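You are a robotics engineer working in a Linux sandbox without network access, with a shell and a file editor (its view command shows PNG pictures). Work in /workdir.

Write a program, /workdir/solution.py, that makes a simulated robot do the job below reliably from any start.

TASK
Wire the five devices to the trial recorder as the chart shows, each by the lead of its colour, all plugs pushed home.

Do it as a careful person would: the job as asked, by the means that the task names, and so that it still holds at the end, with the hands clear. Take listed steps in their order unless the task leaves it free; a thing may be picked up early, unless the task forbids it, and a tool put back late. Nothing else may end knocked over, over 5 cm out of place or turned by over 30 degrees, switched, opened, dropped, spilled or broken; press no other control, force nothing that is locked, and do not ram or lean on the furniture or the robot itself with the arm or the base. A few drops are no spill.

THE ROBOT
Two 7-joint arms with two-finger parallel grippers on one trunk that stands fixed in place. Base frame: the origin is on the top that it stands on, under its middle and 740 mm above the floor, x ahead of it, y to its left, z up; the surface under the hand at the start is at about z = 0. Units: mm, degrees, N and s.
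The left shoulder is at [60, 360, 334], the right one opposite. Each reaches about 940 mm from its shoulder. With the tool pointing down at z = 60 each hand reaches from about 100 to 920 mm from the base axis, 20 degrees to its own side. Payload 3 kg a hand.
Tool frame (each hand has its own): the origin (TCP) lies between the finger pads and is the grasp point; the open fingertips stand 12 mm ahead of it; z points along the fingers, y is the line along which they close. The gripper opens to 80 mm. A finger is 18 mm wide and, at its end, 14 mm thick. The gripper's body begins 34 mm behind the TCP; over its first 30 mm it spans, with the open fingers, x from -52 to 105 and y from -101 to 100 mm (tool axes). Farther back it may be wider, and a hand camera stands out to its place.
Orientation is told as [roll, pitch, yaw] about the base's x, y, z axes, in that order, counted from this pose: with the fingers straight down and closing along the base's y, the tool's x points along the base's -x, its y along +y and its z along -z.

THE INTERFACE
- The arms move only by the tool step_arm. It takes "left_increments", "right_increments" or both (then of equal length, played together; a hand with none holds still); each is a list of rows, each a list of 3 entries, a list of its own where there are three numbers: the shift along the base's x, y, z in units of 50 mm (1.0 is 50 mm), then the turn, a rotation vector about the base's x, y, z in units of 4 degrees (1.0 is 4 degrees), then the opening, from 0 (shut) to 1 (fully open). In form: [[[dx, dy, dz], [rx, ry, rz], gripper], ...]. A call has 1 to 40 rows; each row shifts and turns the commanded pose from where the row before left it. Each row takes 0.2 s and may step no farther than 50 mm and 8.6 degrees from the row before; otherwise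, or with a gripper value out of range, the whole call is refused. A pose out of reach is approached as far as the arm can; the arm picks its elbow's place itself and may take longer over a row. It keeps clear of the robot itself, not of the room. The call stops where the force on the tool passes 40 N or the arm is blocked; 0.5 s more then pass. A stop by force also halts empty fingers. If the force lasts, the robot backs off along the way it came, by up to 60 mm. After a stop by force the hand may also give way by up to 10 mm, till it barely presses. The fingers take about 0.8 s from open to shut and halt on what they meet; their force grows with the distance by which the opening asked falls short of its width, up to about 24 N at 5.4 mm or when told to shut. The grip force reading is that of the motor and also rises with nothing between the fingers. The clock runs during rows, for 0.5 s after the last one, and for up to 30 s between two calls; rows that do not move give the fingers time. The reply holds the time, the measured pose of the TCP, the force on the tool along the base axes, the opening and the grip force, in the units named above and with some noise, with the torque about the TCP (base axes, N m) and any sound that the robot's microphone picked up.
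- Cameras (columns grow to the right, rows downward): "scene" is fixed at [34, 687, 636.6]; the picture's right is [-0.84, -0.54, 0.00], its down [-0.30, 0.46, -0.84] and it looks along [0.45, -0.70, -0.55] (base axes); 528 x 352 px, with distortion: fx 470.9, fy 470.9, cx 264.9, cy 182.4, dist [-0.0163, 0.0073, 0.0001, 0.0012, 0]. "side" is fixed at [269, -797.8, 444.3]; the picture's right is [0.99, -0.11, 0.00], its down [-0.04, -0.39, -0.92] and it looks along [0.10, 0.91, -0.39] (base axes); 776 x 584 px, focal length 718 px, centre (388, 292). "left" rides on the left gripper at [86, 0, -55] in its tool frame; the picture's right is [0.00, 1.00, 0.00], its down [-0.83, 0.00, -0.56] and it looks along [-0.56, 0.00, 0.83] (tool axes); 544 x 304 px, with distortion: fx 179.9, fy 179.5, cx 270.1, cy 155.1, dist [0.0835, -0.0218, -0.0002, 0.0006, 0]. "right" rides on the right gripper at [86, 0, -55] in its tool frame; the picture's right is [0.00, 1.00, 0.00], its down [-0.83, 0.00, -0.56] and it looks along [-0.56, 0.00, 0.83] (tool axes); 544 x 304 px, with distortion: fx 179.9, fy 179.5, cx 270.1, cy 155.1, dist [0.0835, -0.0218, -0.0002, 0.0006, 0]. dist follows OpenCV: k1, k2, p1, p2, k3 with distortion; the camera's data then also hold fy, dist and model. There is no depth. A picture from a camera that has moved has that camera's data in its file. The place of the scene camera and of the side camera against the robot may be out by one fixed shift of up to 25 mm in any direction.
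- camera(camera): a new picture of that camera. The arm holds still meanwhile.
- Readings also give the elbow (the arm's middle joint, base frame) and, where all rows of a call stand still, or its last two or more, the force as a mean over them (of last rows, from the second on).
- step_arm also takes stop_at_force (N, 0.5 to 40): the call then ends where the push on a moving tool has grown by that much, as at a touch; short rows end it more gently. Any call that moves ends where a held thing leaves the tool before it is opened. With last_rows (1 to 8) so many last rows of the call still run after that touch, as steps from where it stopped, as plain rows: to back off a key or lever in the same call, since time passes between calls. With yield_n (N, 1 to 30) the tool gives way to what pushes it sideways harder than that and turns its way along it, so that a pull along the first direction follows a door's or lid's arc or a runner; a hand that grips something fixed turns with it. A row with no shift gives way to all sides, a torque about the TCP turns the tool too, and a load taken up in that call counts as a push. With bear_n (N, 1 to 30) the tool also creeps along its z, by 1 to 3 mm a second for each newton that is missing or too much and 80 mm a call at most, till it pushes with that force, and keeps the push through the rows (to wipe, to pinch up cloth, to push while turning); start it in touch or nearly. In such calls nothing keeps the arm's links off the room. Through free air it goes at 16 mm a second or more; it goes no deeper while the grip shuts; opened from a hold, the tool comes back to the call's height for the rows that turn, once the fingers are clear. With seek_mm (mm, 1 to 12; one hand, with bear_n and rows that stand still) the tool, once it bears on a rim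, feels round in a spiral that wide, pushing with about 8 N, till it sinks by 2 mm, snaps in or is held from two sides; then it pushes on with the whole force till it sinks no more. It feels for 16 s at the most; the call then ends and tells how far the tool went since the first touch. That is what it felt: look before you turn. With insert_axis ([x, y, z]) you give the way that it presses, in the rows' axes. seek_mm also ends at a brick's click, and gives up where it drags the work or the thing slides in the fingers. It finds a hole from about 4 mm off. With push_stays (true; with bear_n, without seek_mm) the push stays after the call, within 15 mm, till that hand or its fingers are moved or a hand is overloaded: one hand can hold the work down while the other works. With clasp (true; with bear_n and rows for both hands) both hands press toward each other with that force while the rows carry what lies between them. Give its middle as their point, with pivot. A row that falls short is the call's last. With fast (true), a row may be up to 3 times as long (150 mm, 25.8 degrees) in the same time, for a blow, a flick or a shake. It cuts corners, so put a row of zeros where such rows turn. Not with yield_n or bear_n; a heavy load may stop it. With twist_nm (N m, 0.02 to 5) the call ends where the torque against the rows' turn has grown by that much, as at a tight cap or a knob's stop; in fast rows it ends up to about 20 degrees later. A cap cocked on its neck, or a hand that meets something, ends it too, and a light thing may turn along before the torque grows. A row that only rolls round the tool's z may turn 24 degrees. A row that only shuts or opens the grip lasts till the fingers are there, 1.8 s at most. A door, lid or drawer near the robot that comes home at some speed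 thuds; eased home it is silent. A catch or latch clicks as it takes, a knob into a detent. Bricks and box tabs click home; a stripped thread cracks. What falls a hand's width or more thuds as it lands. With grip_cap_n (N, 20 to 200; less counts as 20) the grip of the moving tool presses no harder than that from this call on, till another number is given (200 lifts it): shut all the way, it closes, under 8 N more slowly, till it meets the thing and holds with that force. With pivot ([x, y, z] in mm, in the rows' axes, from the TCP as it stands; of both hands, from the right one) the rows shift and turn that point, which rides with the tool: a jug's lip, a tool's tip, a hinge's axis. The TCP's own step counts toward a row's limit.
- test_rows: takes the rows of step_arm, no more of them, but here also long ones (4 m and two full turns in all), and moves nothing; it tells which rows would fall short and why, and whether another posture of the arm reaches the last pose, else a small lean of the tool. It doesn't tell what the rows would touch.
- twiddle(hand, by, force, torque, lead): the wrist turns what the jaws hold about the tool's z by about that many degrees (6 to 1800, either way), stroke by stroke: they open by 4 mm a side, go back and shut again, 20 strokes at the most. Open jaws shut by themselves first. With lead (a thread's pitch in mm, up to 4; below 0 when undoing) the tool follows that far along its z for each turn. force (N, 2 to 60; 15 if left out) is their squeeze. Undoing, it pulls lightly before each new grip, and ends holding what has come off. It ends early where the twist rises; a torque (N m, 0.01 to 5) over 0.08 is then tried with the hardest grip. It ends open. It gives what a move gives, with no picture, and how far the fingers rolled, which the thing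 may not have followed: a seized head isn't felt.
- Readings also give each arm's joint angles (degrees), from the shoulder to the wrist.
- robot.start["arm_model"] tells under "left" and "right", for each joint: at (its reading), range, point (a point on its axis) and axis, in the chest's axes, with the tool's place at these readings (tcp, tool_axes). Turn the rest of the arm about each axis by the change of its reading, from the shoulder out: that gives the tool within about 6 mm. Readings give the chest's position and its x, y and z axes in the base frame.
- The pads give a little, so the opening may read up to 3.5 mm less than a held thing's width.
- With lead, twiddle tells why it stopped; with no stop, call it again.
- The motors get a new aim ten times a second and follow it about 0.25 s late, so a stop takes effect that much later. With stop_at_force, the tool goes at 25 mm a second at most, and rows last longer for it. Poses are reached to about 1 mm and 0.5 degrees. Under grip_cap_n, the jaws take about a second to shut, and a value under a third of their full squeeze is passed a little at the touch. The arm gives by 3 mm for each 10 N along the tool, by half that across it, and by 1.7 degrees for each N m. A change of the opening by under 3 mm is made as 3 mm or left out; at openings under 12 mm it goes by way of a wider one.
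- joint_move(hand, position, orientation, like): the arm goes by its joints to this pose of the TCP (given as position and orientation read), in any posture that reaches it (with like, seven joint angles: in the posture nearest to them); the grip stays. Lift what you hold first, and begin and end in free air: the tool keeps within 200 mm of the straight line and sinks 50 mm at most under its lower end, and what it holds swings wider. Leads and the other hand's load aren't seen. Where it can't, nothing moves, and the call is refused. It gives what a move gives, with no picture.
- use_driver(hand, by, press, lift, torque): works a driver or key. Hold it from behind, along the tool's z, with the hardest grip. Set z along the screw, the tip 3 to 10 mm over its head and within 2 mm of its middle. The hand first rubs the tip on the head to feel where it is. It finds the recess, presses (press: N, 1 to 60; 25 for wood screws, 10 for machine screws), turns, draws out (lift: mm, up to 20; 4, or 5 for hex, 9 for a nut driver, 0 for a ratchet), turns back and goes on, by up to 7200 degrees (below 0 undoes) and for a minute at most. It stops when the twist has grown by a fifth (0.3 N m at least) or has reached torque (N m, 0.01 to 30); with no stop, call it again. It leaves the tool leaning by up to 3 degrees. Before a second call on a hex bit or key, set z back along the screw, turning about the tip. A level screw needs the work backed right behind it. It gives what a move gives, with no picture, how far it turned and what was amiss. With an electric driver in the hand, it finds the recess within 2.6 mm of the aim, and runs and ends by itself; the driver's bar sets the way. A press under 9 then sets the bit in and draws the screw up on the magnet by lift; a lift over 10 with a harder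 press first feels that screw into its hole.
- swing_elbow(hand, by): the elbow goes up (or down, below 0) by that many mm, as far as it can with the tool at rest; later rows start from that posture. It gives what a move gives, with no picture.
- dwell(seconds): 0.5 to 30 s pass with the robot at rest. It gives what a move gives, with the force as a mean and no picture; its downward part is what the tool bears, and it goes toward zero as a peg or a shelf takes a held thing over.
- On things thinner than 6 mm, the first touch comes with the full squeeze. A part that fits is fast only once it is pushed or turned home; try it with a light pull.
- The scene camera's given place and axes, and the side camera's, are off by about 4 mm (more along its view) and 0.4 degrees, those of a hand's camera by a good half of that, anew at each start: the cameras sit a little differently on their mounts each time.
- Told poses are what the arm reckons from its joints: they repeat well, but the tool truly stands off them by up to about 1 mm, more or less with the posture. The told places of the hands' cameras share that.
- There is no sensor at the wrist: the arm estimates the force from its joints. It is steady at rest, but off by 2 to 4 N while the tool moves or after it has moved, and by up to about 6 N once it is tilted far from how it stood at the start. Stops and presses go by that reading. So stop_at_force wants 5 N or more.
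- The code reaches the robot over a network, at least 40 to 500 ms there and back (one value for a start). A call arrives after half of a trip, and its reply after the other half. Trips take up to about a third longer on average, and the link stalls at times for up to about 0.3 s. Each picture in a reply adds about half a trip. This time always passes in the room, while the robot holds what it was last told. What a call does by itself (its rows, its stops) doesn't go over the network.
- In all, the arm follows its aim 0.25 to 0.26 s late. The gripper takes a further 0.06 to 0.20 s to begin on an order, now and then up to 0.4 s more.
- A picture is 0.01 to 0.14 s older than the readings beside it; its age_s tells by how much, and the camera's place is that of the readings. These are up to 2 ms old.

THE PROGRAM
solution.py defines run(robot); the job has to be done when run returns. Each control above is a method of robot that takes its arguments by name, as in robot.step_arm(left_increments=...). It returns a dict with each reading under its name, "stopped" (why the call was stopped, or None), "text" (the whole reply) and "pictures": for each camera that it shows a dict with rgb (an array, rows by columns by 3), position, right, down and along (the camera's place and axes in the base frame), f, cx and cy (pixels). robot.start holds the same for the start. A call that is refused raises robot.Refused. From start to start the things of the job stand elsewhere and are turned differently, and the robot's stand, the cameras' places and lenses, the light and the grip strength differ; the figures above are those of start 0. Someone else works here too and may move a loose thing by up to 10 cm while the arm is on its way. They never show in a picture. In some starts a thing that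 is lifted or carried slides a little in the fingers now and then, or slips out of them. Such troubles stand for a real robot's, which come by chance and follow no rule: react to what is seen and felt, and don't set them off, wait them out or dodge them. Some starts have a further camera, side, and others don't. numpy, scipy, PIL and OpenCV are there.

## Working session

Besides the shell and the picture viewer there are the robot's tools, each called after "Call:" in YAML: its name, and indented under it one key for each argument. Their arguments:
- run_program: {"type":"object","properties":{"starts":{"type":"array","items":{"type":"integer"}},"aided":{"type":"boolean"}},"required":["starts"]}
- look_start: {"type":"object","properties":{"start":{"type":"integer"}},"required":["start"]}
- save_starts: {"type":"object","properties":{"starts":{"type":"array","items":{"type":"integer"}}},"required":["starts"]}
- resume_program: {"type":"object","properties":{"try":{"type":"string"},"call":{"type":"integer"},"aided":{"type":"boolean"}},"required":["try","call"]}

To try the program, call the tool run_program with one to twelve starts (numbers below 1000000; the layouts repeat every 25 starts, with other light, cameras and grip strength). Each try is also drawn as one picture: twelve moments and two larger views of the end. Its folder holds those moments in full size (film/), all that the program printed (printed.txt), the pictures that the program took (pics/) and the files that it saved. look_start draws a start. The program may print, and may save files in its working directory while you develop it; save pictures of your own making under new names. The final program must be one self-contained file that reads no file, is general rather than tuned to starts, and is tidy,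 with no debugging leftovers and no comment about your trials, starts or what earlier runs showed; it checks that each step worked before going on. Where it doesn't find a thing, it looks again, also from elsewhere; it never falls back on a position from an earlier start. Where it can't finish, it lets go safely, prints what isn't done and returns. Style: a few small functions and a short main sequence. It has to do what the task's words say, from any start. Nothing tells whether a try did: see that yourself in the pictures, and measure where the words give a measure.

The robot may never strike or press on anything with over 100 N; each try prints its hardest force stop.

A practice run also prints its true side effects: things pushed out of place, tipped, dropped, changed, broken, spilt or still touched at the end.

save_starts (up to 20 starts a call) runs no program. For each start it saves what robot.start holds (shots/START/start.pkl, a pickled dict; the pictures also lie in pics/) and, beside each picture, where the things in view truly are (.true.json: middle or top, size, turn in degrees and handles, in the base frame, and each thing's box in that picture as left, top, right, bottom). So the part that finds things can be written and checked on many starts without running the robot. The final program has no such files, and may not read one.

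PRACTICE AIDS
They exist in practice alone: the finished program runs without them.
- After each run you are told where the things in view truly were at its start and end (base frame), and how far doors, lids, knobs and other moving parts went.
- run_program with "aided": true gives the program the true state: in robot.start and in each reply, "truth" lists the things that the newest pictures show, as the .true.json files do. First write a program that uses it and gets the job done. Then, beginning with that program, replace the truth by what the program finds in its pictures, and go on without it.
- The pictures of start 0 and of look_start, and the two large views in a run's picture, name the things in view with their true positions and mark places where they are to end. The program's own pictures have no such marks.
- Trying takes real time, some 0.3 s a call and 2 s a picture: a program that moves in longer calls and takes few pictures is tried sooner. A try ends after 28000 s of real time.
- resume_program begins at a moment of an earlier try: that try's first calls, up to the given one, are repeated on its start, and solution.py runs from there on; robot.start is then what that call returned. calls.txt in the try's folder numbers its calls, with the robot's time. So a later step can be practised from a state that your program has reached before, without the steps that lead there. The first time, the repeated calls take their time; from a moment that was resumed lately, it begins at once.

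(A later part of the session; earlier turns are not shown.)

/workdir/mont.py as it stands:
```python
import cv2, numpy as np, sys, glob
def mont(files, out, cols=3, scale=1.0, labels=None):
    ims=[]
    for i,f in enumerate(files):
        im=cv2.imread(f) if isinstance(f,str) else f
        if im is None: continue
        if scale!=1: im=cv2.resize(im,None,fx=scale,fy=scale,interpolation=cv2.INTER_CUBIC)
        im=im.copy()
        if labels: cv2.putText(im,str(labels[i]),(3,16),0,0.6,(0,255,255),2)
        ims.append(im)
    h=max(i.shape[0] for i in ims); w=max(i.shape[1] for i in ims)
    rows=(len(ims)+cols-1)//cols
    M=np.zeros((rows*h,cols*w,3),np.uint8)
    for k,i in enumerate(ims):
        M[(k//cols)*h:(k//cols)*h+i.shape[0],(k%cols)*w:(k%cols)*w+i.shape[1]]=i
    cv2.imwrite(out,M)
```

View /workdir/v/a.png

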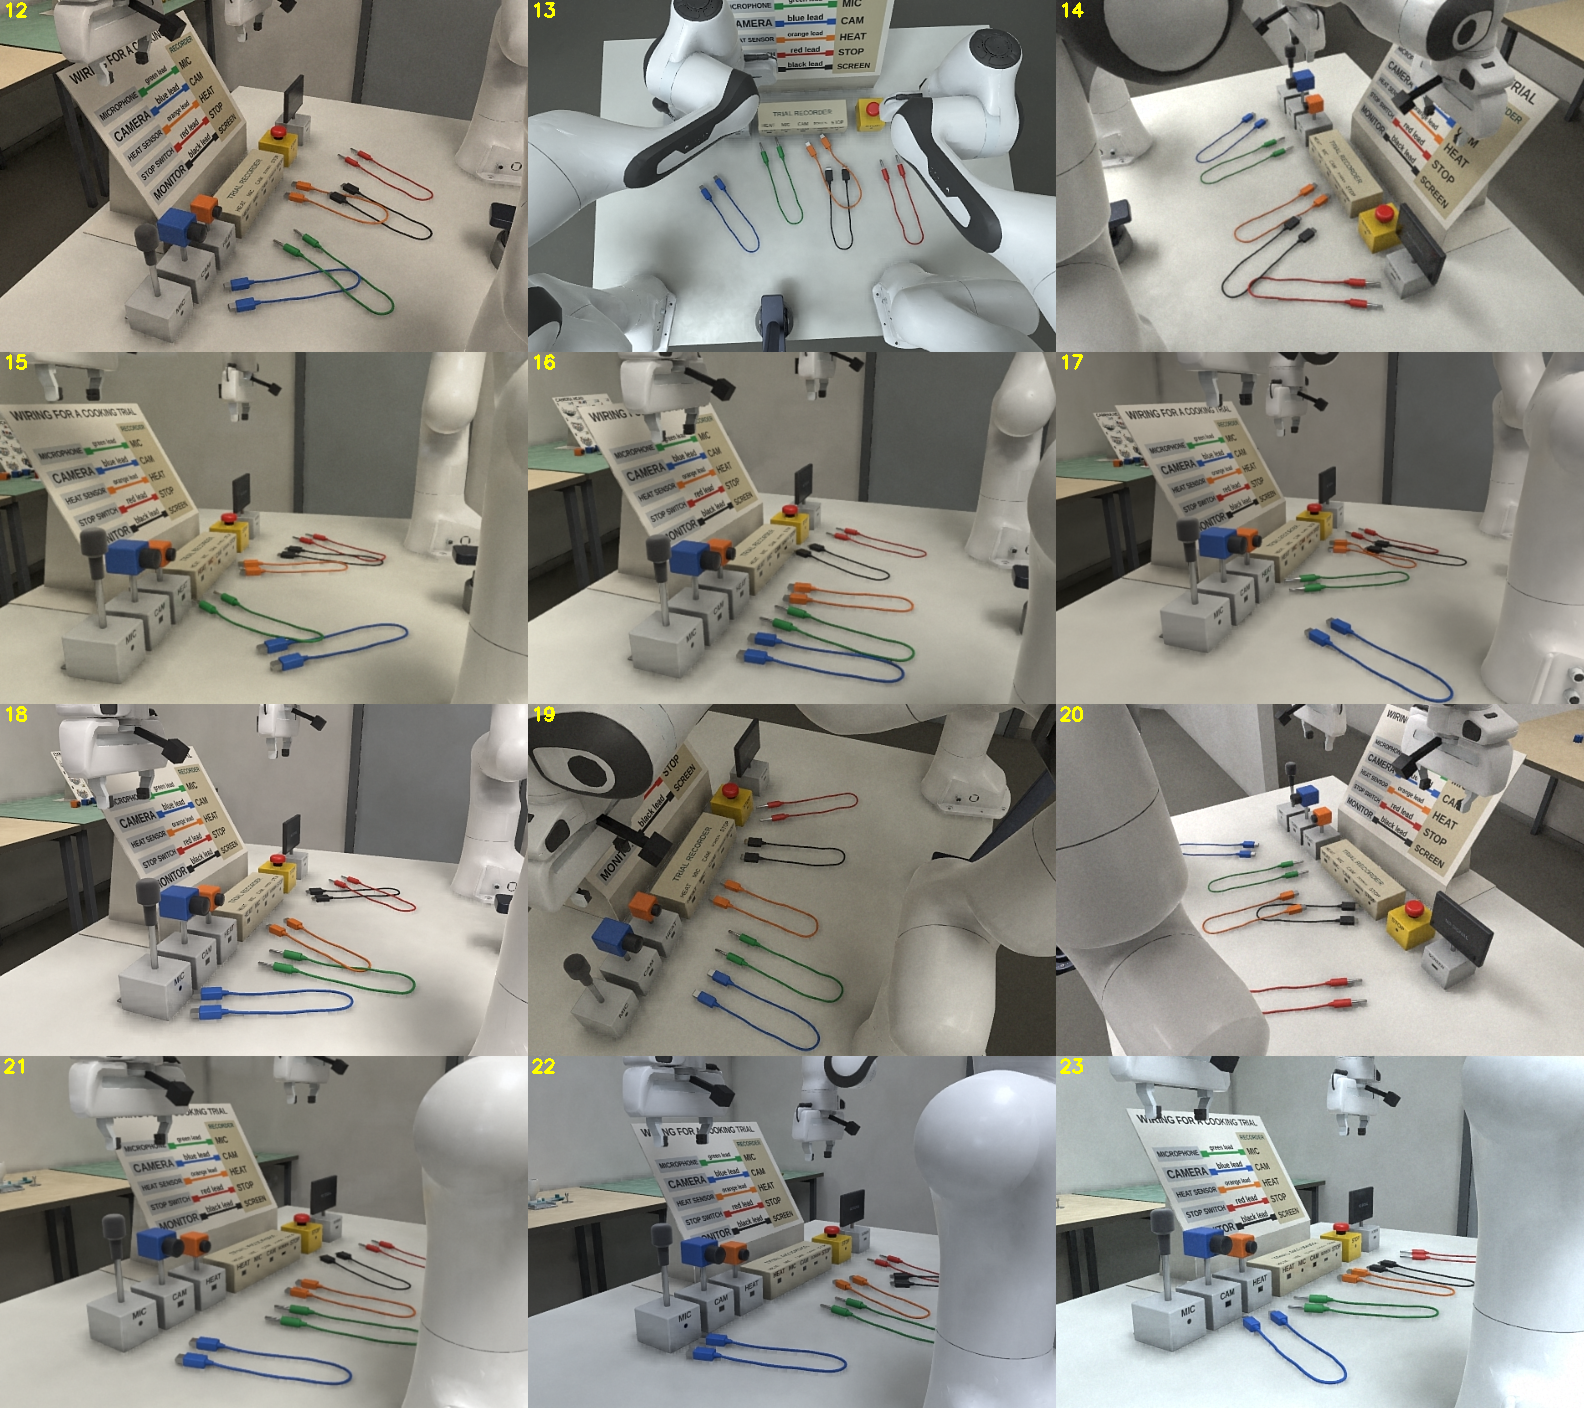

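```bash
cd /workdir; python3 -c "
from mont import *
mont([f'shots/{i}/pics/000_side.png' for i in range(5,25)],'v/b.png',5,0.45,list(range(5,25)))
im=cv2.imread('shots/4/pics/000_side.png')[170:520,120:700]
cv2.imwrite('v/a.png',cv2.resize(im,None,fx=2.6,fy=2.6,interpolation=cv2.INTER_CUBIC))
"
```

```text
(no output)
```

View /workdir/v/a.png

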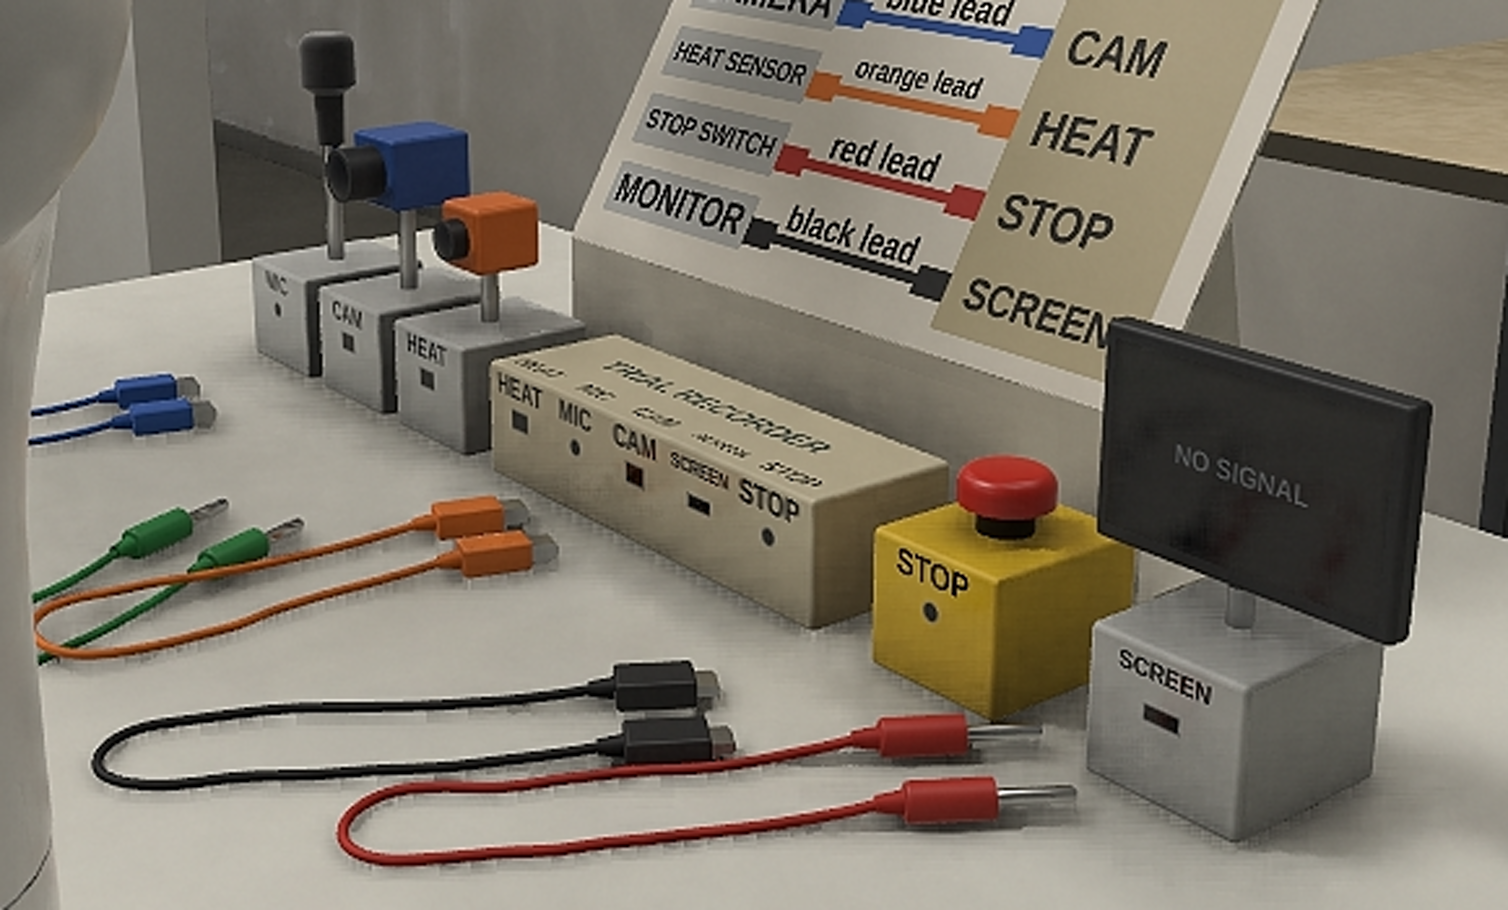

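View /workdir/v/b.png

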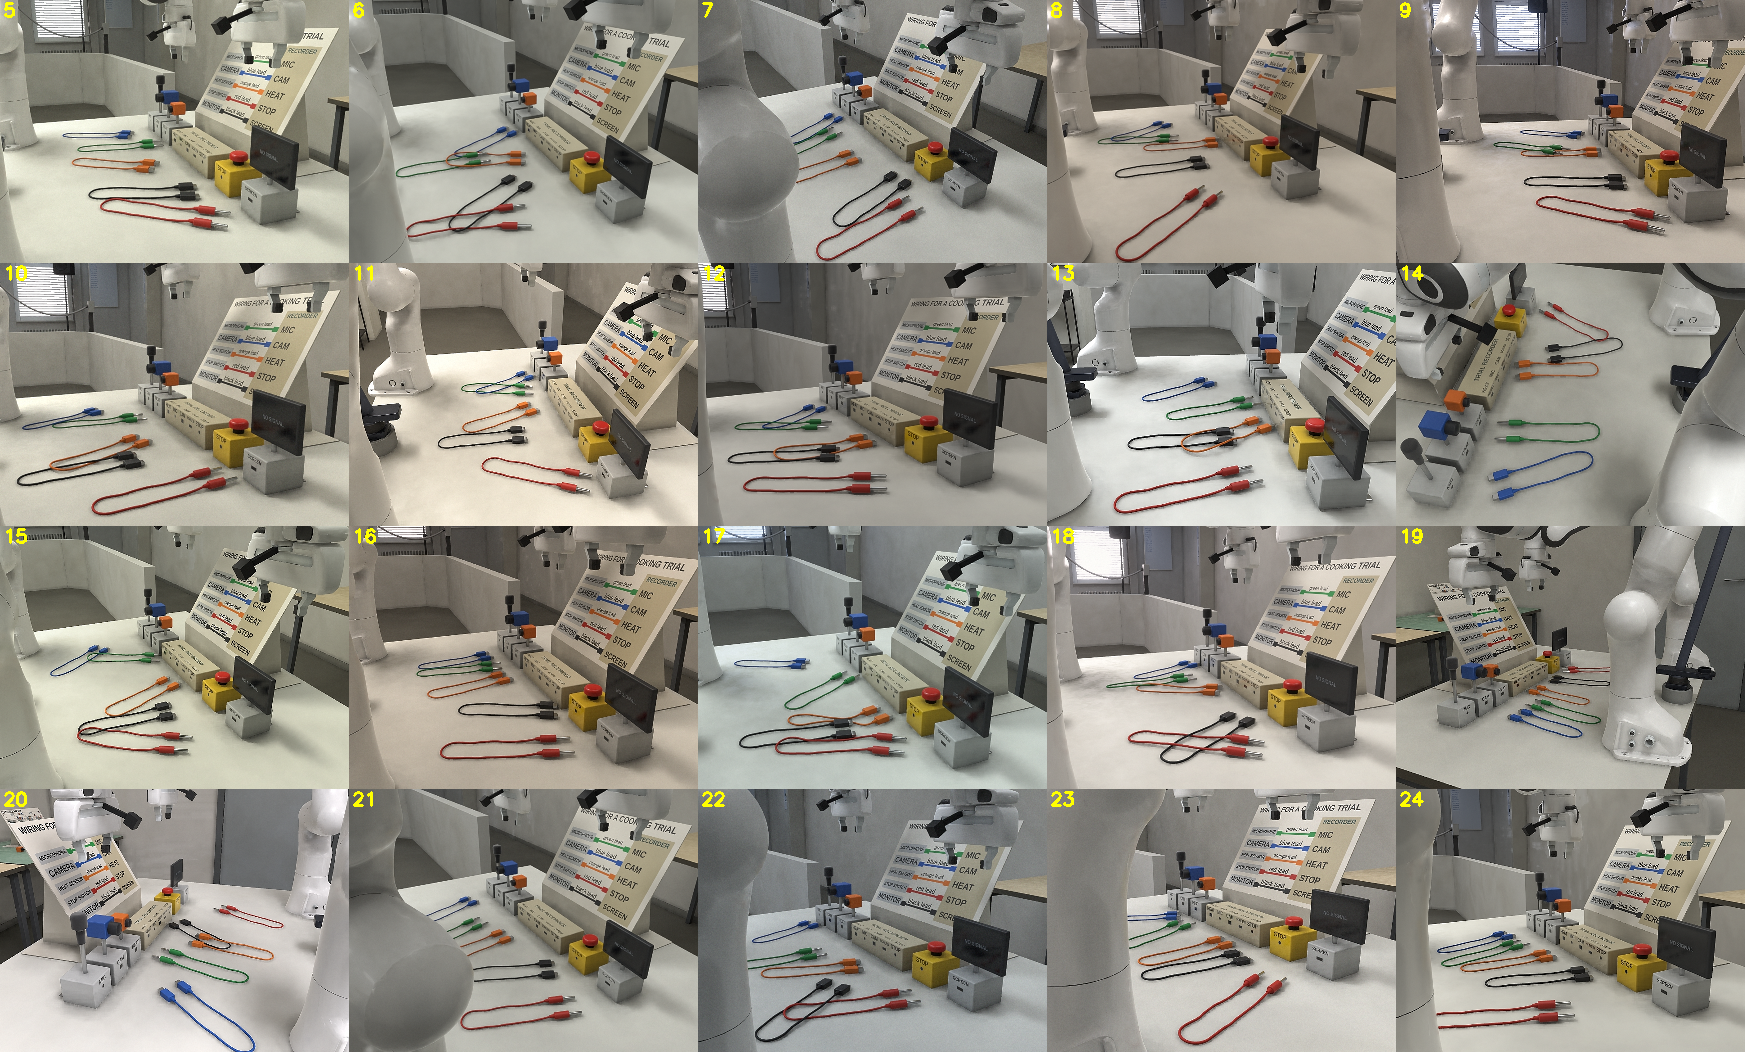

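```bash
cd /workdir; cat > base.py <<'E'
import numpy as np, cv2, pickle
from scipy.spatial.transform import Rotation as Rot
DOWN = np.diag([-1.0, 1.0, -1.0])
def attitude(yaw=0.0, lean=0.0, roll=0.0):
    return Rot.from_euler('ZYX', [yaw, -lean, roll], degrees=True).as_matrix() @ DOWN
class Arm:
    def __init__(s, robot, side, last):
        s.robot, s.side, s.last = robot, side, last
        s.grip = 1.0
    @property
    def p(s): return np.array(s.last['r'][s.side+'_position'], float)
    @property
    def R(s): return Rot.from_euler('xyz', s.last['r'][s.side+'_orientation'], degrees=True).as_matrix() @ DOWN
    def rows(s, p0, R0, p1, R1, step=40, turn=7):
        d = np.array(p1, float)-p0; w = Rot.from_matrix(R1@R0.T).as_rotvec(degrees=True)
        n = int(max(1, np.ceil(np.linalg.norm(d)/step), np.ceil(np.linalg.norm(w)/turn)))
        return [[list(map(float, d/n/50)), list(map(float, w/n/4)), s.grip]]*n
    def send(s, rows, **kw):
        for i in range(0, len(rows), 40):
            r = s.robot.step_arm(**{s.side+'_increments': rows[i:i+40]}, **kw)
            s.last['r'] = r
            if r['stopped']: print('STOP', r['stopped']); break
        return r
    def go(s, p, R=None, step=40, **kw):
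        return s.send(s.rows(s.p, s.R, p, s.R if R is None else R, step), **kw)
    def hold(s, n=2, **kw): return s.send([[[0,0,0],[0,0,0],s.grip]]*n, **kw)
    def look(s, cam=None):
        r = s.robot.camera(camera=cam or s.side)
        return r['pictures'][cam or s.side]
E
cat base.py - > solution.py <<'E'
def run(robot):
    last={'r':robot.start}
    L,Rr=Arm(robot,'left',last),Arm(robot,'right',last)
    log=[]
    def snap(a,tag,cam=None):
        pic=a.look(cam); log.append((tag,a.side,a.p,a.R,pic)); print(len(log),tag,a.p,last['r'][a.side+'_orientation'],last['r'][a.side+'_joint angles'])
    r=L.go([380,230,280],attitude(0,-20)); print(r['text']); print(list(r.keys()), list(r['pictures'].keys()))
    Rr.go([380,-230,280],attitude(0,-20))
    r=robot.camera(camera='left'); print(r['text']); print(list(r.keys()))
    snap(L,'top'); snap(Rr,'top')
    Rr.go([380,-380,280],attitude(0,0))
    for y in (300,230,160,60,-20):
        L.go([460,y,110],attitude(0,15)); snap(L,'row')
    for y in (-20,60,160,230,300):
        L.go([490,y,70],attitude(0,25)); snap(L,'rownear')
    snap(L,'side','side'); snap(L,'scene','scene')
    L.go([450,260,45],attitude(0,-15)); snap(L,'plug')
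    L.go([380,380,280],attitude(0,0))
    for y in (-330,-230,-130,-30):
        Rr.go([460,y,110],attitude(0,15)); snap(Rr,'row')
    for y in (-30,-130,-230,-300):
        Rr.go([490,y,70],attitude(0,25)); snap(Rr,'rownear')
    Rr.go([400,-200,70],attitude(0,0)); snap(Rr,'plug'); snap(Rr,'side','side')
    Rr.go([400,-200,70],attitude(0,25)); snap(Rr,'side','side')
    pickle.dump(log,open('log.pkl','wb'))
E
```

```text
(no output)
```

Call:
run_program:
  starts: [4]

```text
start 4: the program ran to its end; ended at 49 s after 52 calls; force stops 4, the hardest at 47 N; side effects: none; picture: runs/004_start4/film.png
truly, at the start (base frame, mm): green lead middle [227.0, 18.0, 3.0]; green plug middle [341.0, 87.0, 8.0], turned -70.0 degrees; green plug middle [358.0, 42.0, 8.0], turned -70.0 degrees; blue lead middle [294.0, 295.0, 3.0]; blue plug middle [419.0, 287.0, 7.0], turned -104.0 degrees; blue plug middle [407.0, 241.0, 7.0], turned -104.0 degrees; orange lead middle [331.0, 5.0, 5.0]; orange plug middle [459.0, 12.0, 7.0], turned -107.0 degrees; orange plug middle [444.0, -33.0, 7.0], turned -107.0 degrees; red lead middle [353.0, -241.0, 3.0]; red plug middle [481.0, -285.0, 8.0], turned -123.0 degrees; red plug middle [455.0, -325.0, 8.0], turned -123.0 degrees; black lead middle [305.0, -140.0, 3.0]; black plug middle [421.0, -183.0, 6.0], turned -122.0 degrees; black plug middle [396.0, -223.0, 6.0], turned -122.0 degrees; wiring chart middle [730.0, -31.0, 173.0], turned -90.0 degrees
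truly, at the end (base frame, mm): green lead middle [227.0, 18.0, 3.0]; green plug middle [341.0, 87.0, 8.0], turned -70.0 degrees; green plug middle [358.0, 42.0, 8.0], turned -70.0 degrees; blue lead middle [294.0, 295.0, 3.0]; blue plug middle [419.0, 287.0, 7.0], turned -104.0 degrees; blue plug middle [407.0, 241.0, 7.0], turned -104.0 degrees; orange lead middle [331.0, 5.0, 5.0]; orange plug middle [459.0, 12.0, 7.0], turned -107.0 degrees; orange plug middle [444.0, -33.0, 7.0], turned -107.0 degrees; red lead middle [353.0, -241.0, 3.0]; red plug middle [481.0, -285.0, 8.0], turned -123.0 degrees; red plug middle [455.0, -325.0, 8.0], turned -123.0 degrees; black lead middle [305.0, -140.0, 3.0]; black plug middle [421.0, -183.0, 6.0], turned -122.0 degrees; black plug middle [396.0, -223.0, 6.0], turned -122.0 degrees; wiring chart middle [730.0, -31.0, 173.0], turned -90.0 degrees
131.8, -37.7, 21.2, 76.2]
8 rownear [490.7 -19.7  71.5] [-0.4, -24.8, 0.3] [49.3, 28.2, -10.4, 126.7, -60.3, 12.5, 99.0]
9 rownear [489.5  60.7  69. ] [0.1, -25.2, -0.1] [50.9, 25.0, -20.9, 133.9, -75.8, 5.1, 108.2]
10 rownear [490.  159.8  70. ] [0.0, -25.1, -0.1] [4.8, 20.3, 13.4, 139.0, -105.2, 11.9, 119.3]
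STOP stopped in row 2 (left hand): the force on the tool passed its limit at 40 N (the readings are from after the stop); the commanded pose is now the measured one
11 rownear [488.9 190.   69.5] [0.6, -25.0, -0.9] [-6.8, 20.1, 20.8, 140.7, -110.2, 12.7, 118.5]
STOP stopped in row 2 (left hand): the force on the tool passed its limit at 40 N (the readings are from after the stop); the commanded pose is now the measured one
12 rownear [488.1 190.8  69.4] [1.3, -25.1, -2.5] [-10.3, 20.5, 24.3, 141.0, -110.4, 13.9, 116.6]
13 side [488.1 190.8  69.4] [1.3, -25.1, -2.5] [-10.3, 20.5, 24.3, 141.0, -110.4, 13.9, 116.6]
14 scene [488.1 190.8  69.4] [1.3, -25.1, -2.5] [-10.3, 20.5, 24.3, 141.0, -110.4, 13.9, 116.6]
STOP stopped in row 3 (left hand): the force on the tool passed its limit at 47 N (the readings are from after the stop); the commanded pose is now the measured one
15 plug [475.1 192.1  69.2] [4.4, -14.6, -6.2] [-10.0, 18.6, 24.2, 145.3, -76.0, 13.7, 80.4]
STOP stopped in row 2 (left hand): the force on the tool passed its limit at 40 N (the readings are from after the stop); the commanded pose is now the measured one
16 row [ 460.1 -330.3  110.7] [0.2, -14.8, -0.2] [1.4, 3.3, -2.9, 163.3, -25.7, -1.5, 24.4]
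17 row [ 459.6 -229.8  109. ] [-0.4, -15.1, -0.2] [21.7, 5.8, -10.5, 157.3, -45.3, 3.2, 56.5]
18 row [ 459.9 -129.3  109.7] [0.3, -15.1, 0.4] [29.6, 9.8, -4.0, 150.0, -41.0, 8.4, 65.3]
19 row [459.5 -30.2 110.1] [-0.1, -14.9, 0.0] [36.3, 15.8, 1.4, 139.0, -35.8, 16.3, 71.4]
20 rownear [490.2 -29.9  70.6] [0.1, -25.2, -0.2] [52.9, 26.1, -19.3, 132.0, -67.2, 7.0, 103.0]
21 rownear [ 490.4 -130.9   70.1] [-0.1, -24.6, 0.0] [28.8, 20.9, -7.2, 137.1, -96.3, 6.8, 117.6]
22 rownear [ 489.8 -230.    69.8] [0.0, -25.2, 0.0] [-22.2, 20.8, 30.2, 142.3, -116.6, 13.4, 118.5]
23 rownear [ 489.8 -300.    70.1] [0.0, -25.1, 0.0] [-36.8, 21.3, 34.0, 143.1, -126.0, 10.6, 117.3]
24 plug [ 399.6 -200.1   70.6] [-0.1, -0.1, -0.1] [-37.4, 16.2, 52.5, 156.8, -45.1, 18.3, 57.8]
25 side [ 399.6 -200.1   70.6] [-0.1, -0.1, -0.1] [-37.4, 16.2, 52.5, 156.8, -45.1, 18.3, 57.8]
26 side [ 400.  -199.6   70.7] [0.3, -24.9, 0.2] [-75.0, 72.2, 75.9, 162.0, -124.5, 68.9, 95.8]
```

```bash
cd /workdir; ls runs/004_start4 runs/004_start4/pics | head -80 | tr '\n' ' '; head -c 2500 runs/004_start4/printed.txt; head -20 runs/004_start4/calls.txt; python3 -c "
from mont import *
import pickle
log=pickle.load(open('runs/004_start4/log.pkl','rb'))
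ims=[l[4]['rgb'][::-1,::-1,::-1] for l in log if l[4]['rgb'].shape[0]==304]
mont(ims[:12],'v/a.png',3,1,list(range(1,13)))
ims=[l[4]['rgb'][:,:,::-1] for l in log if l[4]['rgb'].shape[0]!=304]
mont(ims,'v/b.png',2,1)
"
```

```text
runs/004_start4: calls.txt film film.png log.pkl pics printed.txt solution.py  runs/004_start4/pics: 000_left.json 000_left.png 000_right.json 000_right.png 000_scene.json 000_scene.png 000_side.json 000_side.png 003_left.json 003_left.png 004_left.json 004_left.png 005_right.json 005_right.png 009_left.json 009_left.png 011_left.json 011_left.png 014_left.json 014_left.png 016_left.json 016_left.png 018_left.json 018_left.png 021_left.json 021_left.png 023_left.json 023_left.png 025_left.json 025_left.png 028_left.json 028_left.png 030_left.json 030_left.png 031_side.json 031_side.png 032_scene.json 032_scene.png 034_left.json 034_left.png 037_right.json 037_right.png 040_right.json 040_right.png 042_right.json 042_right.png 045_right.json 045_right.png 047_right.json 047_right.png 049_right.json 049_right.png 052_right.json 052_right.png 054_right.json 054_right.png 056_right.json 056_right.png 057_side.json 057_side.png 060_side.json 060_side.png t: 1.7
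left_position: [379.0, 230.0, 280.4]
left_orientation: [0.2, 19.8, 0.0]
left_ft_force: [1.4, 0.4, -2.3]
left_wrist_torque: [0.06, 0.15, 0.07]
left_grip_width: 80.0
left_gripper_force: 0.0
left_joint angles: [15.6, -20.6, 3.2, 145.9, 7.4, 73.7, 15.1]
left_elbow: [25.9, 364.9, 659.1]
right_position: [546.3, -369.0, 355.5]
right_orientation: [0.0, 0.2, 0.0]
right_ft_force: [-0.1, -0.2, 0.0]
right_wrist_torque: [0.03, -0.01, 0.02]
right_grip_width: 80.0
right_gripper_force: 0.1
right_joint angles: [-0.1, -11.4, -0.9, 127.9, -0.2, 63.7, -0.9]
right_elbow: [79.0, -360.9, 659.9]
left joints allow a turn about the tool's z of: [290.0, -110.0]
chest position: [0.1, -0.0, 334.0]
chest axes: [[1.0, 0.0, 0.0], [0.0, 1.0, 0.0], [0.0, 0.0, 1.0]]
['stopped', 'text', 't', 'left_position', 'left_orientation', 'left_ft_force', 'left_wrist_torque', 'left_grip_width', 'left_gripper_force', 'left_joint angles', 'left_elbow', 'right_position', 'right_orientation', 'right_ft_force', 'right_wrist_torque', 'right_grip_width', 'right_gripper_force', 'right_joint angles', 'right_elbow', "left joints allow a turn about the tool's z of", 'chest position', 'chest axes', 'pictures'] []
taken
['stopped', 'text', 'taken', 'pictures']
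1 top [379.4 229.8 280. ] [0.1, 20.0, 0.0] [15.6, -20.4, 3.2, 145.7, 7.5, 73.8, 15.1]
2 top [ 379.7 -229.3  280.1] [-0.4, 20.0, -0.1] [9.2, -20.5, 9.5, 145.5, 9.2, 74.2, 13.5]
3 row [459.9 300.  110.6] [-0.3, -14.8, -0.1] [3.9, 3.9, -2.8, 161.6, -36.7, -0.4, 37.7]
4 row [460.6 229.4 109.7] [0.3, -15.3, 0.1] [16.1, 5.9, -5.5, 156.9, -48.6, 3.5, 59.1]
5 row [459.2 160.9 110.3] [-0.1, -14.9, 0.2] [21.5, 8.1, -0.3, 152.5, -43.8, 7.6, 64.4]
6 row [460.5  59.3 110.2] [-0.2, -14.9, -0.2] [29.1, 14.0, 5.0, 142.2, -39.8, 14.5, 71.4]
7 row [460.1 -19.6 109.1] [0.4, -15.1, -0.1] [34.9, 20.1, 7.5, 131.8, -37.7, 21.2, 76.2]
8 rownear [490.7 -19.7  71.5] [-0.4, -24.8, 0.3] [49.3, 28.2, -10.4, 126.7, -60.3, 12.5, 99.0]
9 rownear [489.5  60.7  69. ] [0.1, -25.2, -0.1] [50.9, 25.0, -20.9, 133.9, -75.8, 5.1, 108.2]
10 rownear [490.  159.8  70. ] [0.0, -25.1, -0.1] [4.8, 20.3, 13.4, 139.0, -105.2, 11.9, 119.3]
STOP stopped in row 2 (left hand): the force on the tool passed its limit at 40 N (the readings are from after the stop); the commanded pose is now the measured one
11 rownear [488.9 190.   69.5] [0.6, -25.0, -0.9] [-6.8, 20.1, 20.8, 140.7, -110.2, 12.7, 118.5]
STOP stopped in row 2 (left hand): the force on the tool passed its limit at 40 N (the readings are from 1 1.7 s step_arm
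2 3.6 s step_arm
3 3.9 s camera
4 4.2 s camera
5 4.6 s camera
6 6.3 s step_arm
7 8.5 s step_arm
8 8.7 s camera
9 10.0 s step_arm
10 10.3 s camera
11 11.7 s step_arm
12 11.9 s camera
13 13.7 s step_arm
14 13.9 s camera
15 15.2 s step_arm
16 15.4 s camera
17 16.7 s step_arm
18 17.0 s camera
19 18.3 s step_arm
20 18.5 s camera
```

View /workdir/v/a.png

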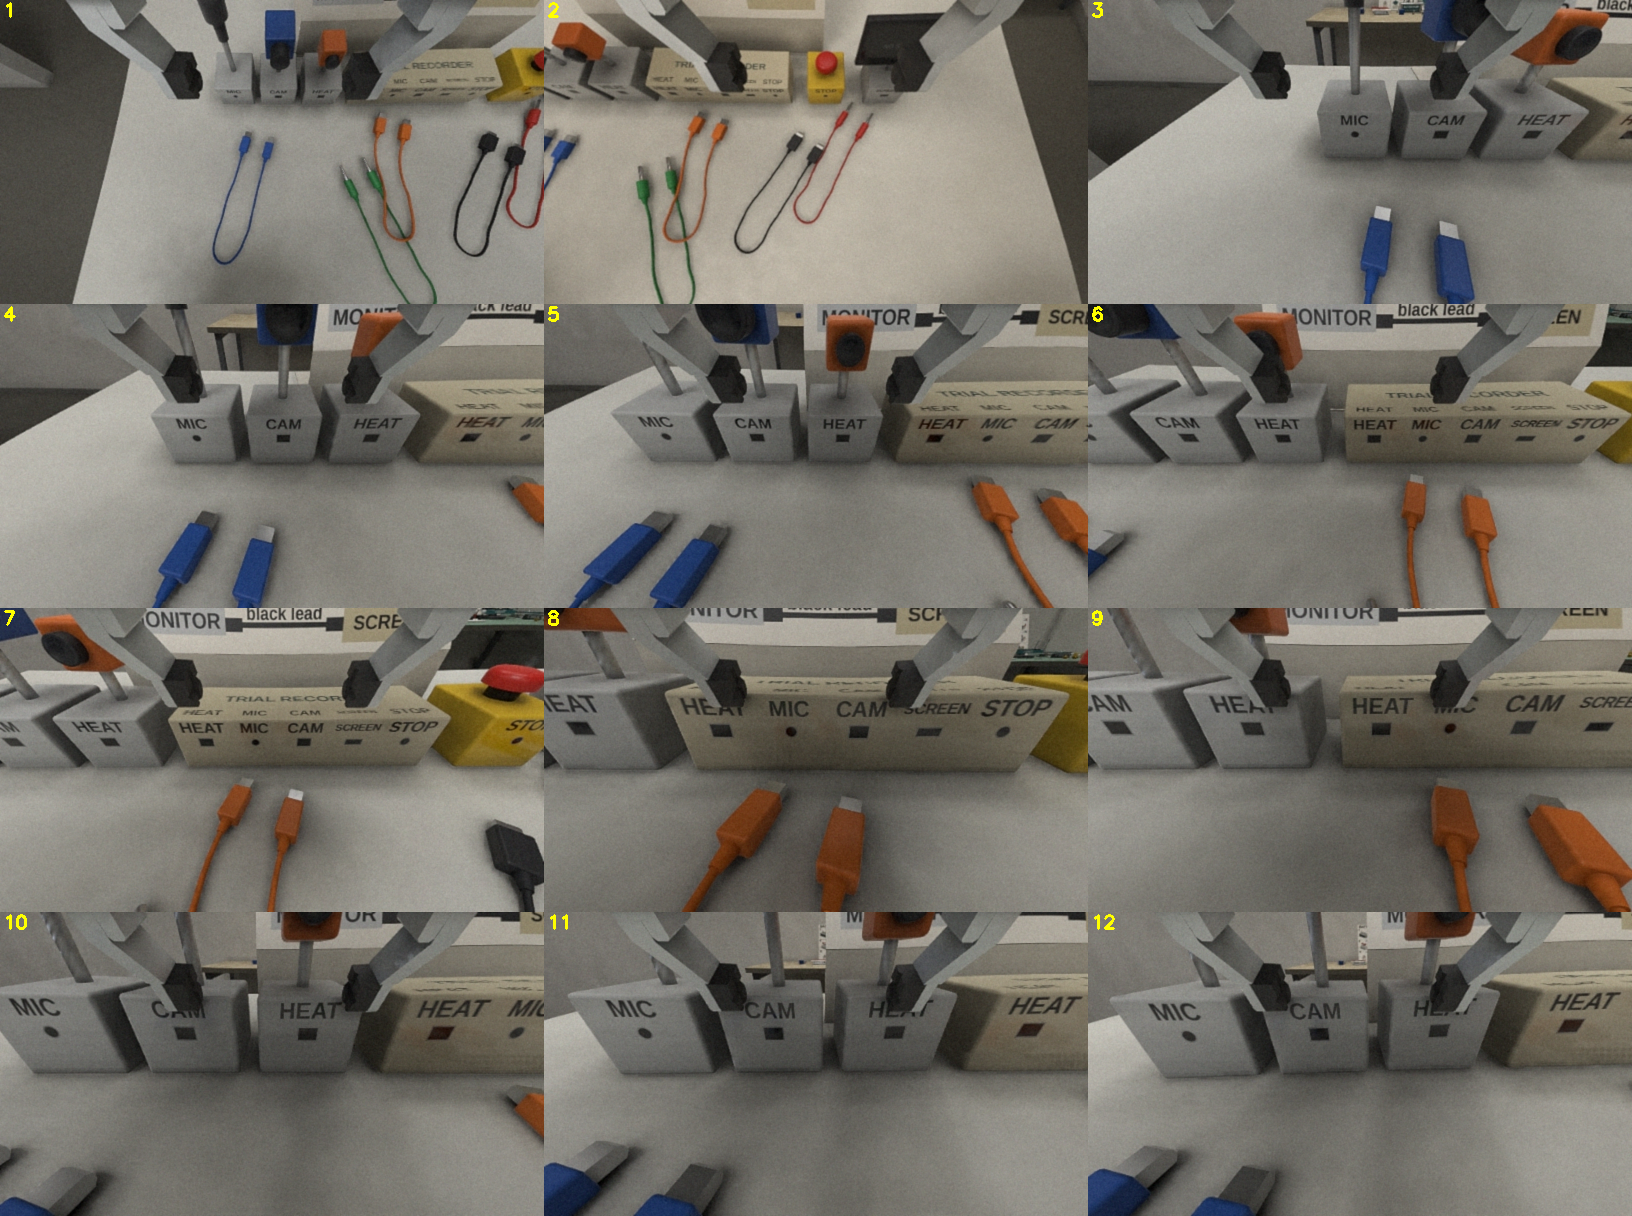

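View /workdir/v/b.png

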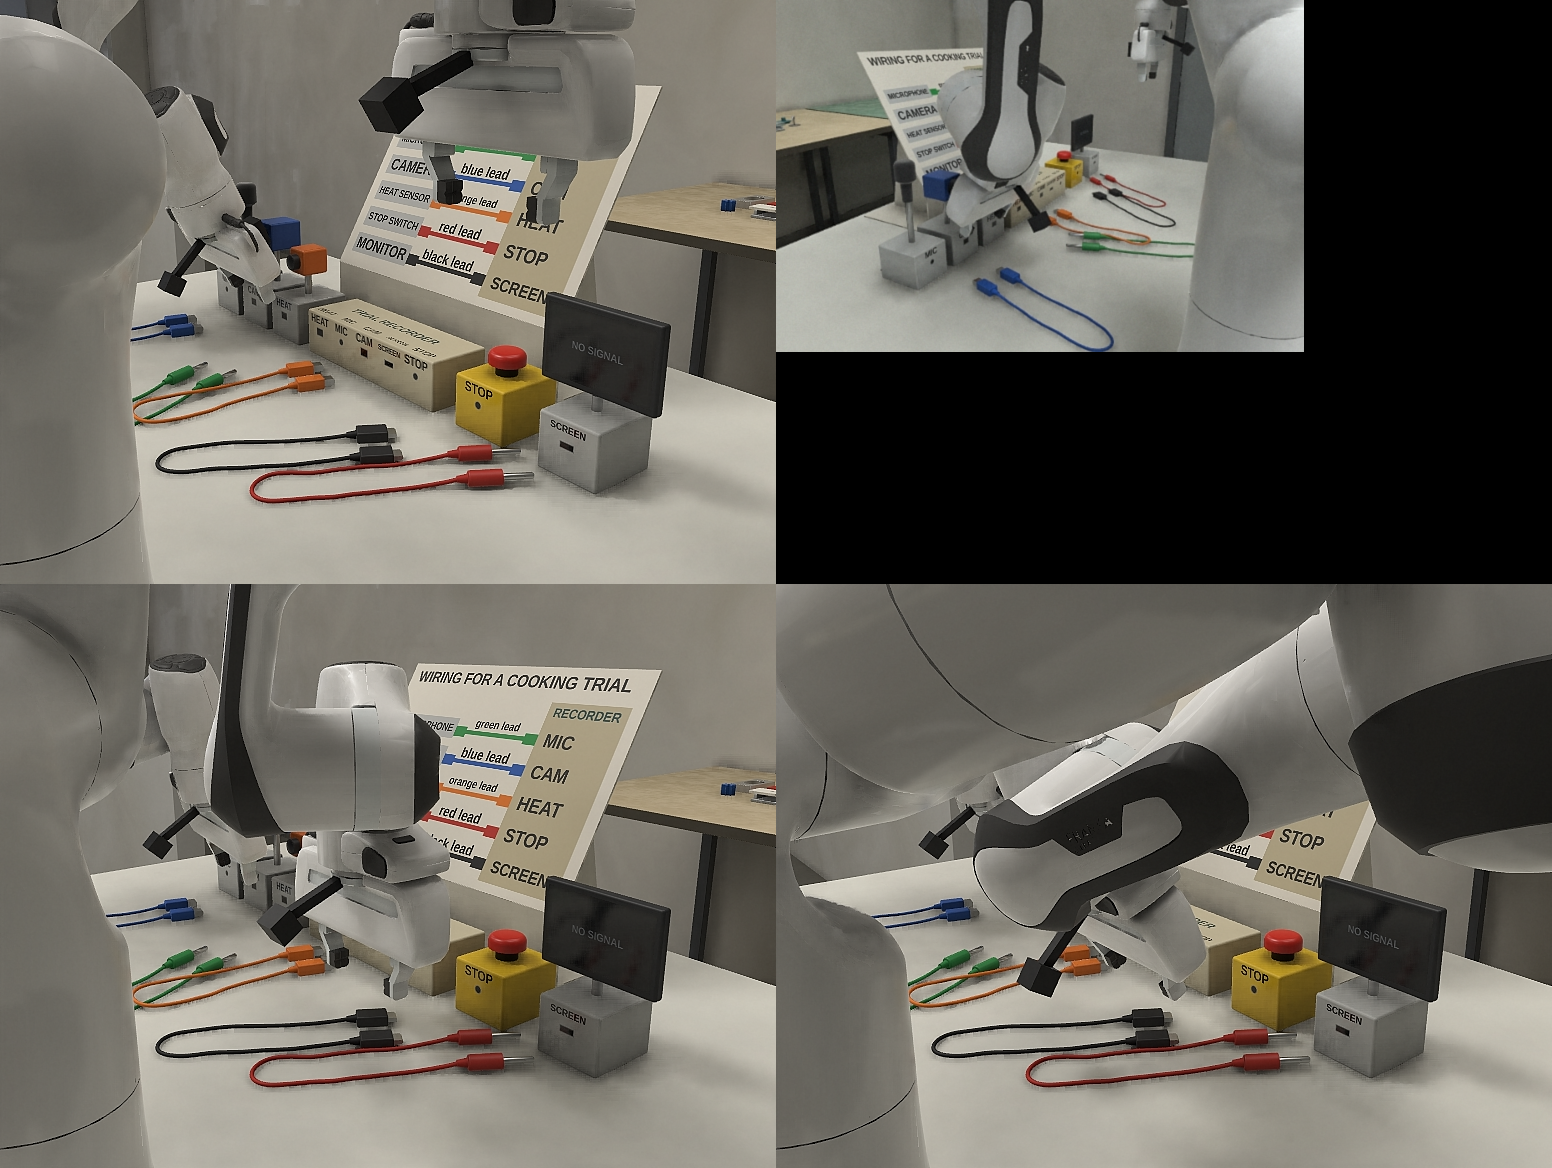

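```bash
cd /workdir; cat > cam.py <<'E'
import numpy as np, cv2
def axes(pic): return np.array([pic['right'],pic['down'],pic['along']],float)
def Kd(pic):
    return np.array([[pic['f'],0,pic['cx']],[0,pic.get('fy',pic['f']),pic['cy']],[0,0,1.]]), np.array(pic.get('dist',np.zeros(5)),float)
def proj(pic,P):
    P=np.asarray(P,float); q=(P-np.array(pic['position']))@axes(pic).T
    x=q[...,0]/q[...,2]; y=q[...,1]/q[...,2]; K,(k1,k2,p1,p2,k3)=Kd(pic)
    r2=x*x+y*y; g=1+k1*r2+k2*r2*r2+k3*r2**3
    return np.stack([K[0,0]*(x*g+2*p1*x*y+p2*(r2+2*x*x))+K[0,2],K[1,1]*(y*g+p1*(r2+2*y*y)+2*p2*x*y)+K[1,2]],-1)
def ray(pic,uv):
    K,d=Kd(pic); uv=np.asarray(uv,float)
    n=cv2.undistortPointsIter(uv.reshape(-1,1,2),K,d,None,None,(3,50,1e-9)).reshape(-1,2)
    r=np.c_[n,np.ones(len(n))]@axes(pic); r/=np.linalg.norm(r,axis=1,keepdims=True)
    return r.reshape(uv.shape[:-1]+(3,))
def onplane(pic,uv,p0,n):
    r=ray(pic,uv); c=np.array(pic['position']); return c+r*(((np.array(p0)-c)@n)/(r@n))[...,None]
def tri(obs):
    A=np.zeros((3,3)); b=np.zeros(3)
    for pic,uv in obs:
        r=ray(pic,uv); M=np.eye(3)-np.outer(r,r); A+=M; b+=M@np.array(pic['position'])
    P=np.linalg.solve(A,b); return P,[np.round(proj(pic,P)-uv,1).tolist() for pic,uv in obs]
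def ortho(pic,o,u,v,w,h,s):
    a,b=np.meshgrid(np.arange(int(w*s))/s,np.arange(int(h*s))/s)
    P=np.array(o,float)+a[...,None]*np.array(u,float)+b[...,None]*np.array(v,float)
    m=proj(pic,P).astype(np.float32)
    return cv2.remap(pic['rgb'],m[...,0],m[...,1],cv2.INTER_CUBIC)
E
python3 -c "
from mont import *
from cam import *
import pickle
log=pickle.load(open('runs/004_start4/log.pkl','rb'))
P=[l[4] for l in log]
def o(k,x,y):
    c=(k-1)%3; r=(k-1)//3
    return (P[k-1],np.array([543-(x-544*c),303-(y-304*r)],float))
for n,obs in dict(mic=[o(3,1355,134),o(4,197,438),o(5,667,436),o(10,51,1031),o(11,632,1033)],cam=[o(3,1440,134),o(4,283,438),o(5,757,437),o(6,1189,437),o(10,186,1033),o(11,774,1033)],heat=[o(3,1528,134),o(4,371,438),o(5,843,438),o(6,1283,438),o(7,108,742),o(10,308,1034),o(9,1254,728)],
  rh=[o(5,934,438),o(6,1374,438),o(7,206,742),o(8,721,730),o(9,1381,728),o(10,441,1032)],rm=[o(6,1423,438),o(7,255,742),o(8,791,731),o(9,1450,728)],rc=[o(6,1473,438),o(7,303,742),o(8,859,732),o(9,1523,727)],rs=[o(6,1525,438),o(7,352,742),o(8,929,732),o(9,1599,726)],rst=[o(6,1579,438),o(7,404,741),o(8,1003,732)],
  heatlens=[o(3,1580,42),o(5,851,347),o(7,64,648)]).items():
    print(n,*tri(obs))
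ims=[l[4]['rgb'][::-1,::-1,::-1] for l in log[14:24]]
mont(ims[1:],'v/a.png',3,1,list(range(16,25)))
for l in log[:24]:
    if l[4]['rgb'].shape[0]==304: print(np.round(l[3].T@(l[4]['position']-l[2]),2), np.round(l[3].T@l[4]['along'],4))
"
```

```text
mic [504.33302738 304.56259488  36.09551652] [[-0.1, -0.1], [0.7, -0.3], [2.7, -0.7], [4.3, 0.1], [-9.5, 0.8]]
cam [507.4581332  220.37044677  34.29247977] [[0.0, 0.3], [-0.1, 0.1], [-0.2, -0.1], [-0.2, -0.4], [0.4, 0.0], [0.2, 0.1]]
heat [507.35931283 135.49578374  34.00419568] [[-2.9, 0.3], [0.8, 0.3], [0.6, 0.2], [0.2, -0.1], [-2.5, -0.3], [1.0, 0.3], [1.1, -0.6]]
rh [507.13001634  46.38252173  34.38648221] [[-0.7, 0.5], [0.6, -0.1], [-0.3, -0.2], [-0.1, 0.0], [0.2, -0.3], [0.3, -0.0]]
rm [506.71539257  -1.85763071  34.50193514] [[0.6, -0.1], [-0.2, -0.2], [-0.0, 0.1], [-0.5, 0.5]]
rc [506.84096897 -49.75433745  34.10921231] [[0.6, -0.1], [-0.4, -0.2], [0.2, 0.3], [-0.5, 0.1]]
rs [506.58105278 -97.37788935  34.00904558] [[0.3, -0.1], [-0.3, 0.0], [0.3, 0.2], [-0.5, -0.1]]
rst [ 507.20623135 -146.11772517   33.57022537] [[0.4, 0.2], [-0.0, -0.4], [-0.6, 0.2]]
heatlens [523.20558014 134.76560082 108.75522894] [[-0.8, 1.4], [0.1, -1.0], [-0.1, -0.3]]
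[ 87.19  -0.1  -54.78] [-5.629e-01  1.000e-04  8.265e-01]
[ 84.92  -2.59 -54.95] [-0.5613  0.0025  0.8276]
[ 86.82  -0.36 -55.42] [-0.5618 -0.0014  0.8273]
[ 87.17   0.86 -55.78] [-0.5614 -0.0015  0.8276]
[ 86.34   0.14 -55.47] [-5.613e-01 -2.000e-04  8.276e-01]
[ 86.47   0.17 -55.4 ] [-5.614e-01 -7.000e-04  8.275e-01]
[ 8.635e+01  2.000e-02 -5.655e+01] [-0.5607 -0.0021  0.8279]
[ 87.16  -0.15 -55.26] [-5.620e-01 -3.000e-04  8.271e-01]
[ 8.683e+01  2.000e-02 -5.622e+01] [-0.5608 -0.0011  0.828 ]
[ 86.64  -0.18 -55.49] [-5.610e-01  2.000e-04  8.279e-01]
[ 86.57  -0.32 -55.71] [-5.622e-01 -7.000e-04  8.270e-01]
[ 86.38   0.12 -55.71] [-0.5618 -0.0016  0.8273]
[ 85.85   1.29 -53.94] [-0.5605 -0.0055  0.8282]
[ 85.86  -1.25 -54.75] [-5.618e-01  7.000e-04  8.274e-01]
[ 85.11  -1.72 -54.96] [-0.5611  0.0028  0.8277]
[ 85.38  -1.44 -54.84] [-0.5626 -0.0017  0.8268]
[ 84.89  -1.5  -55.08] [-0.5614 -0.001   0.8275]
[ 85.25  -2.26 -54.16] [-0.5622 -0.0016  0.827 ]
[ 85.11  -1.2  -54.8 ] [-5.612e-01 -8.000e-04  8.277e-01]
[ 85.45  -1.4  -54.91] [-0.5612 -0.0011  0.8277]
[ 85.14  -1.8  -54.46] [-5.628e-01 -1.000e-04  8.266e-01]
[ 84.9   -1.54 -54.85] [-5.621e-01  8.000e-04  8.271e-01]
```

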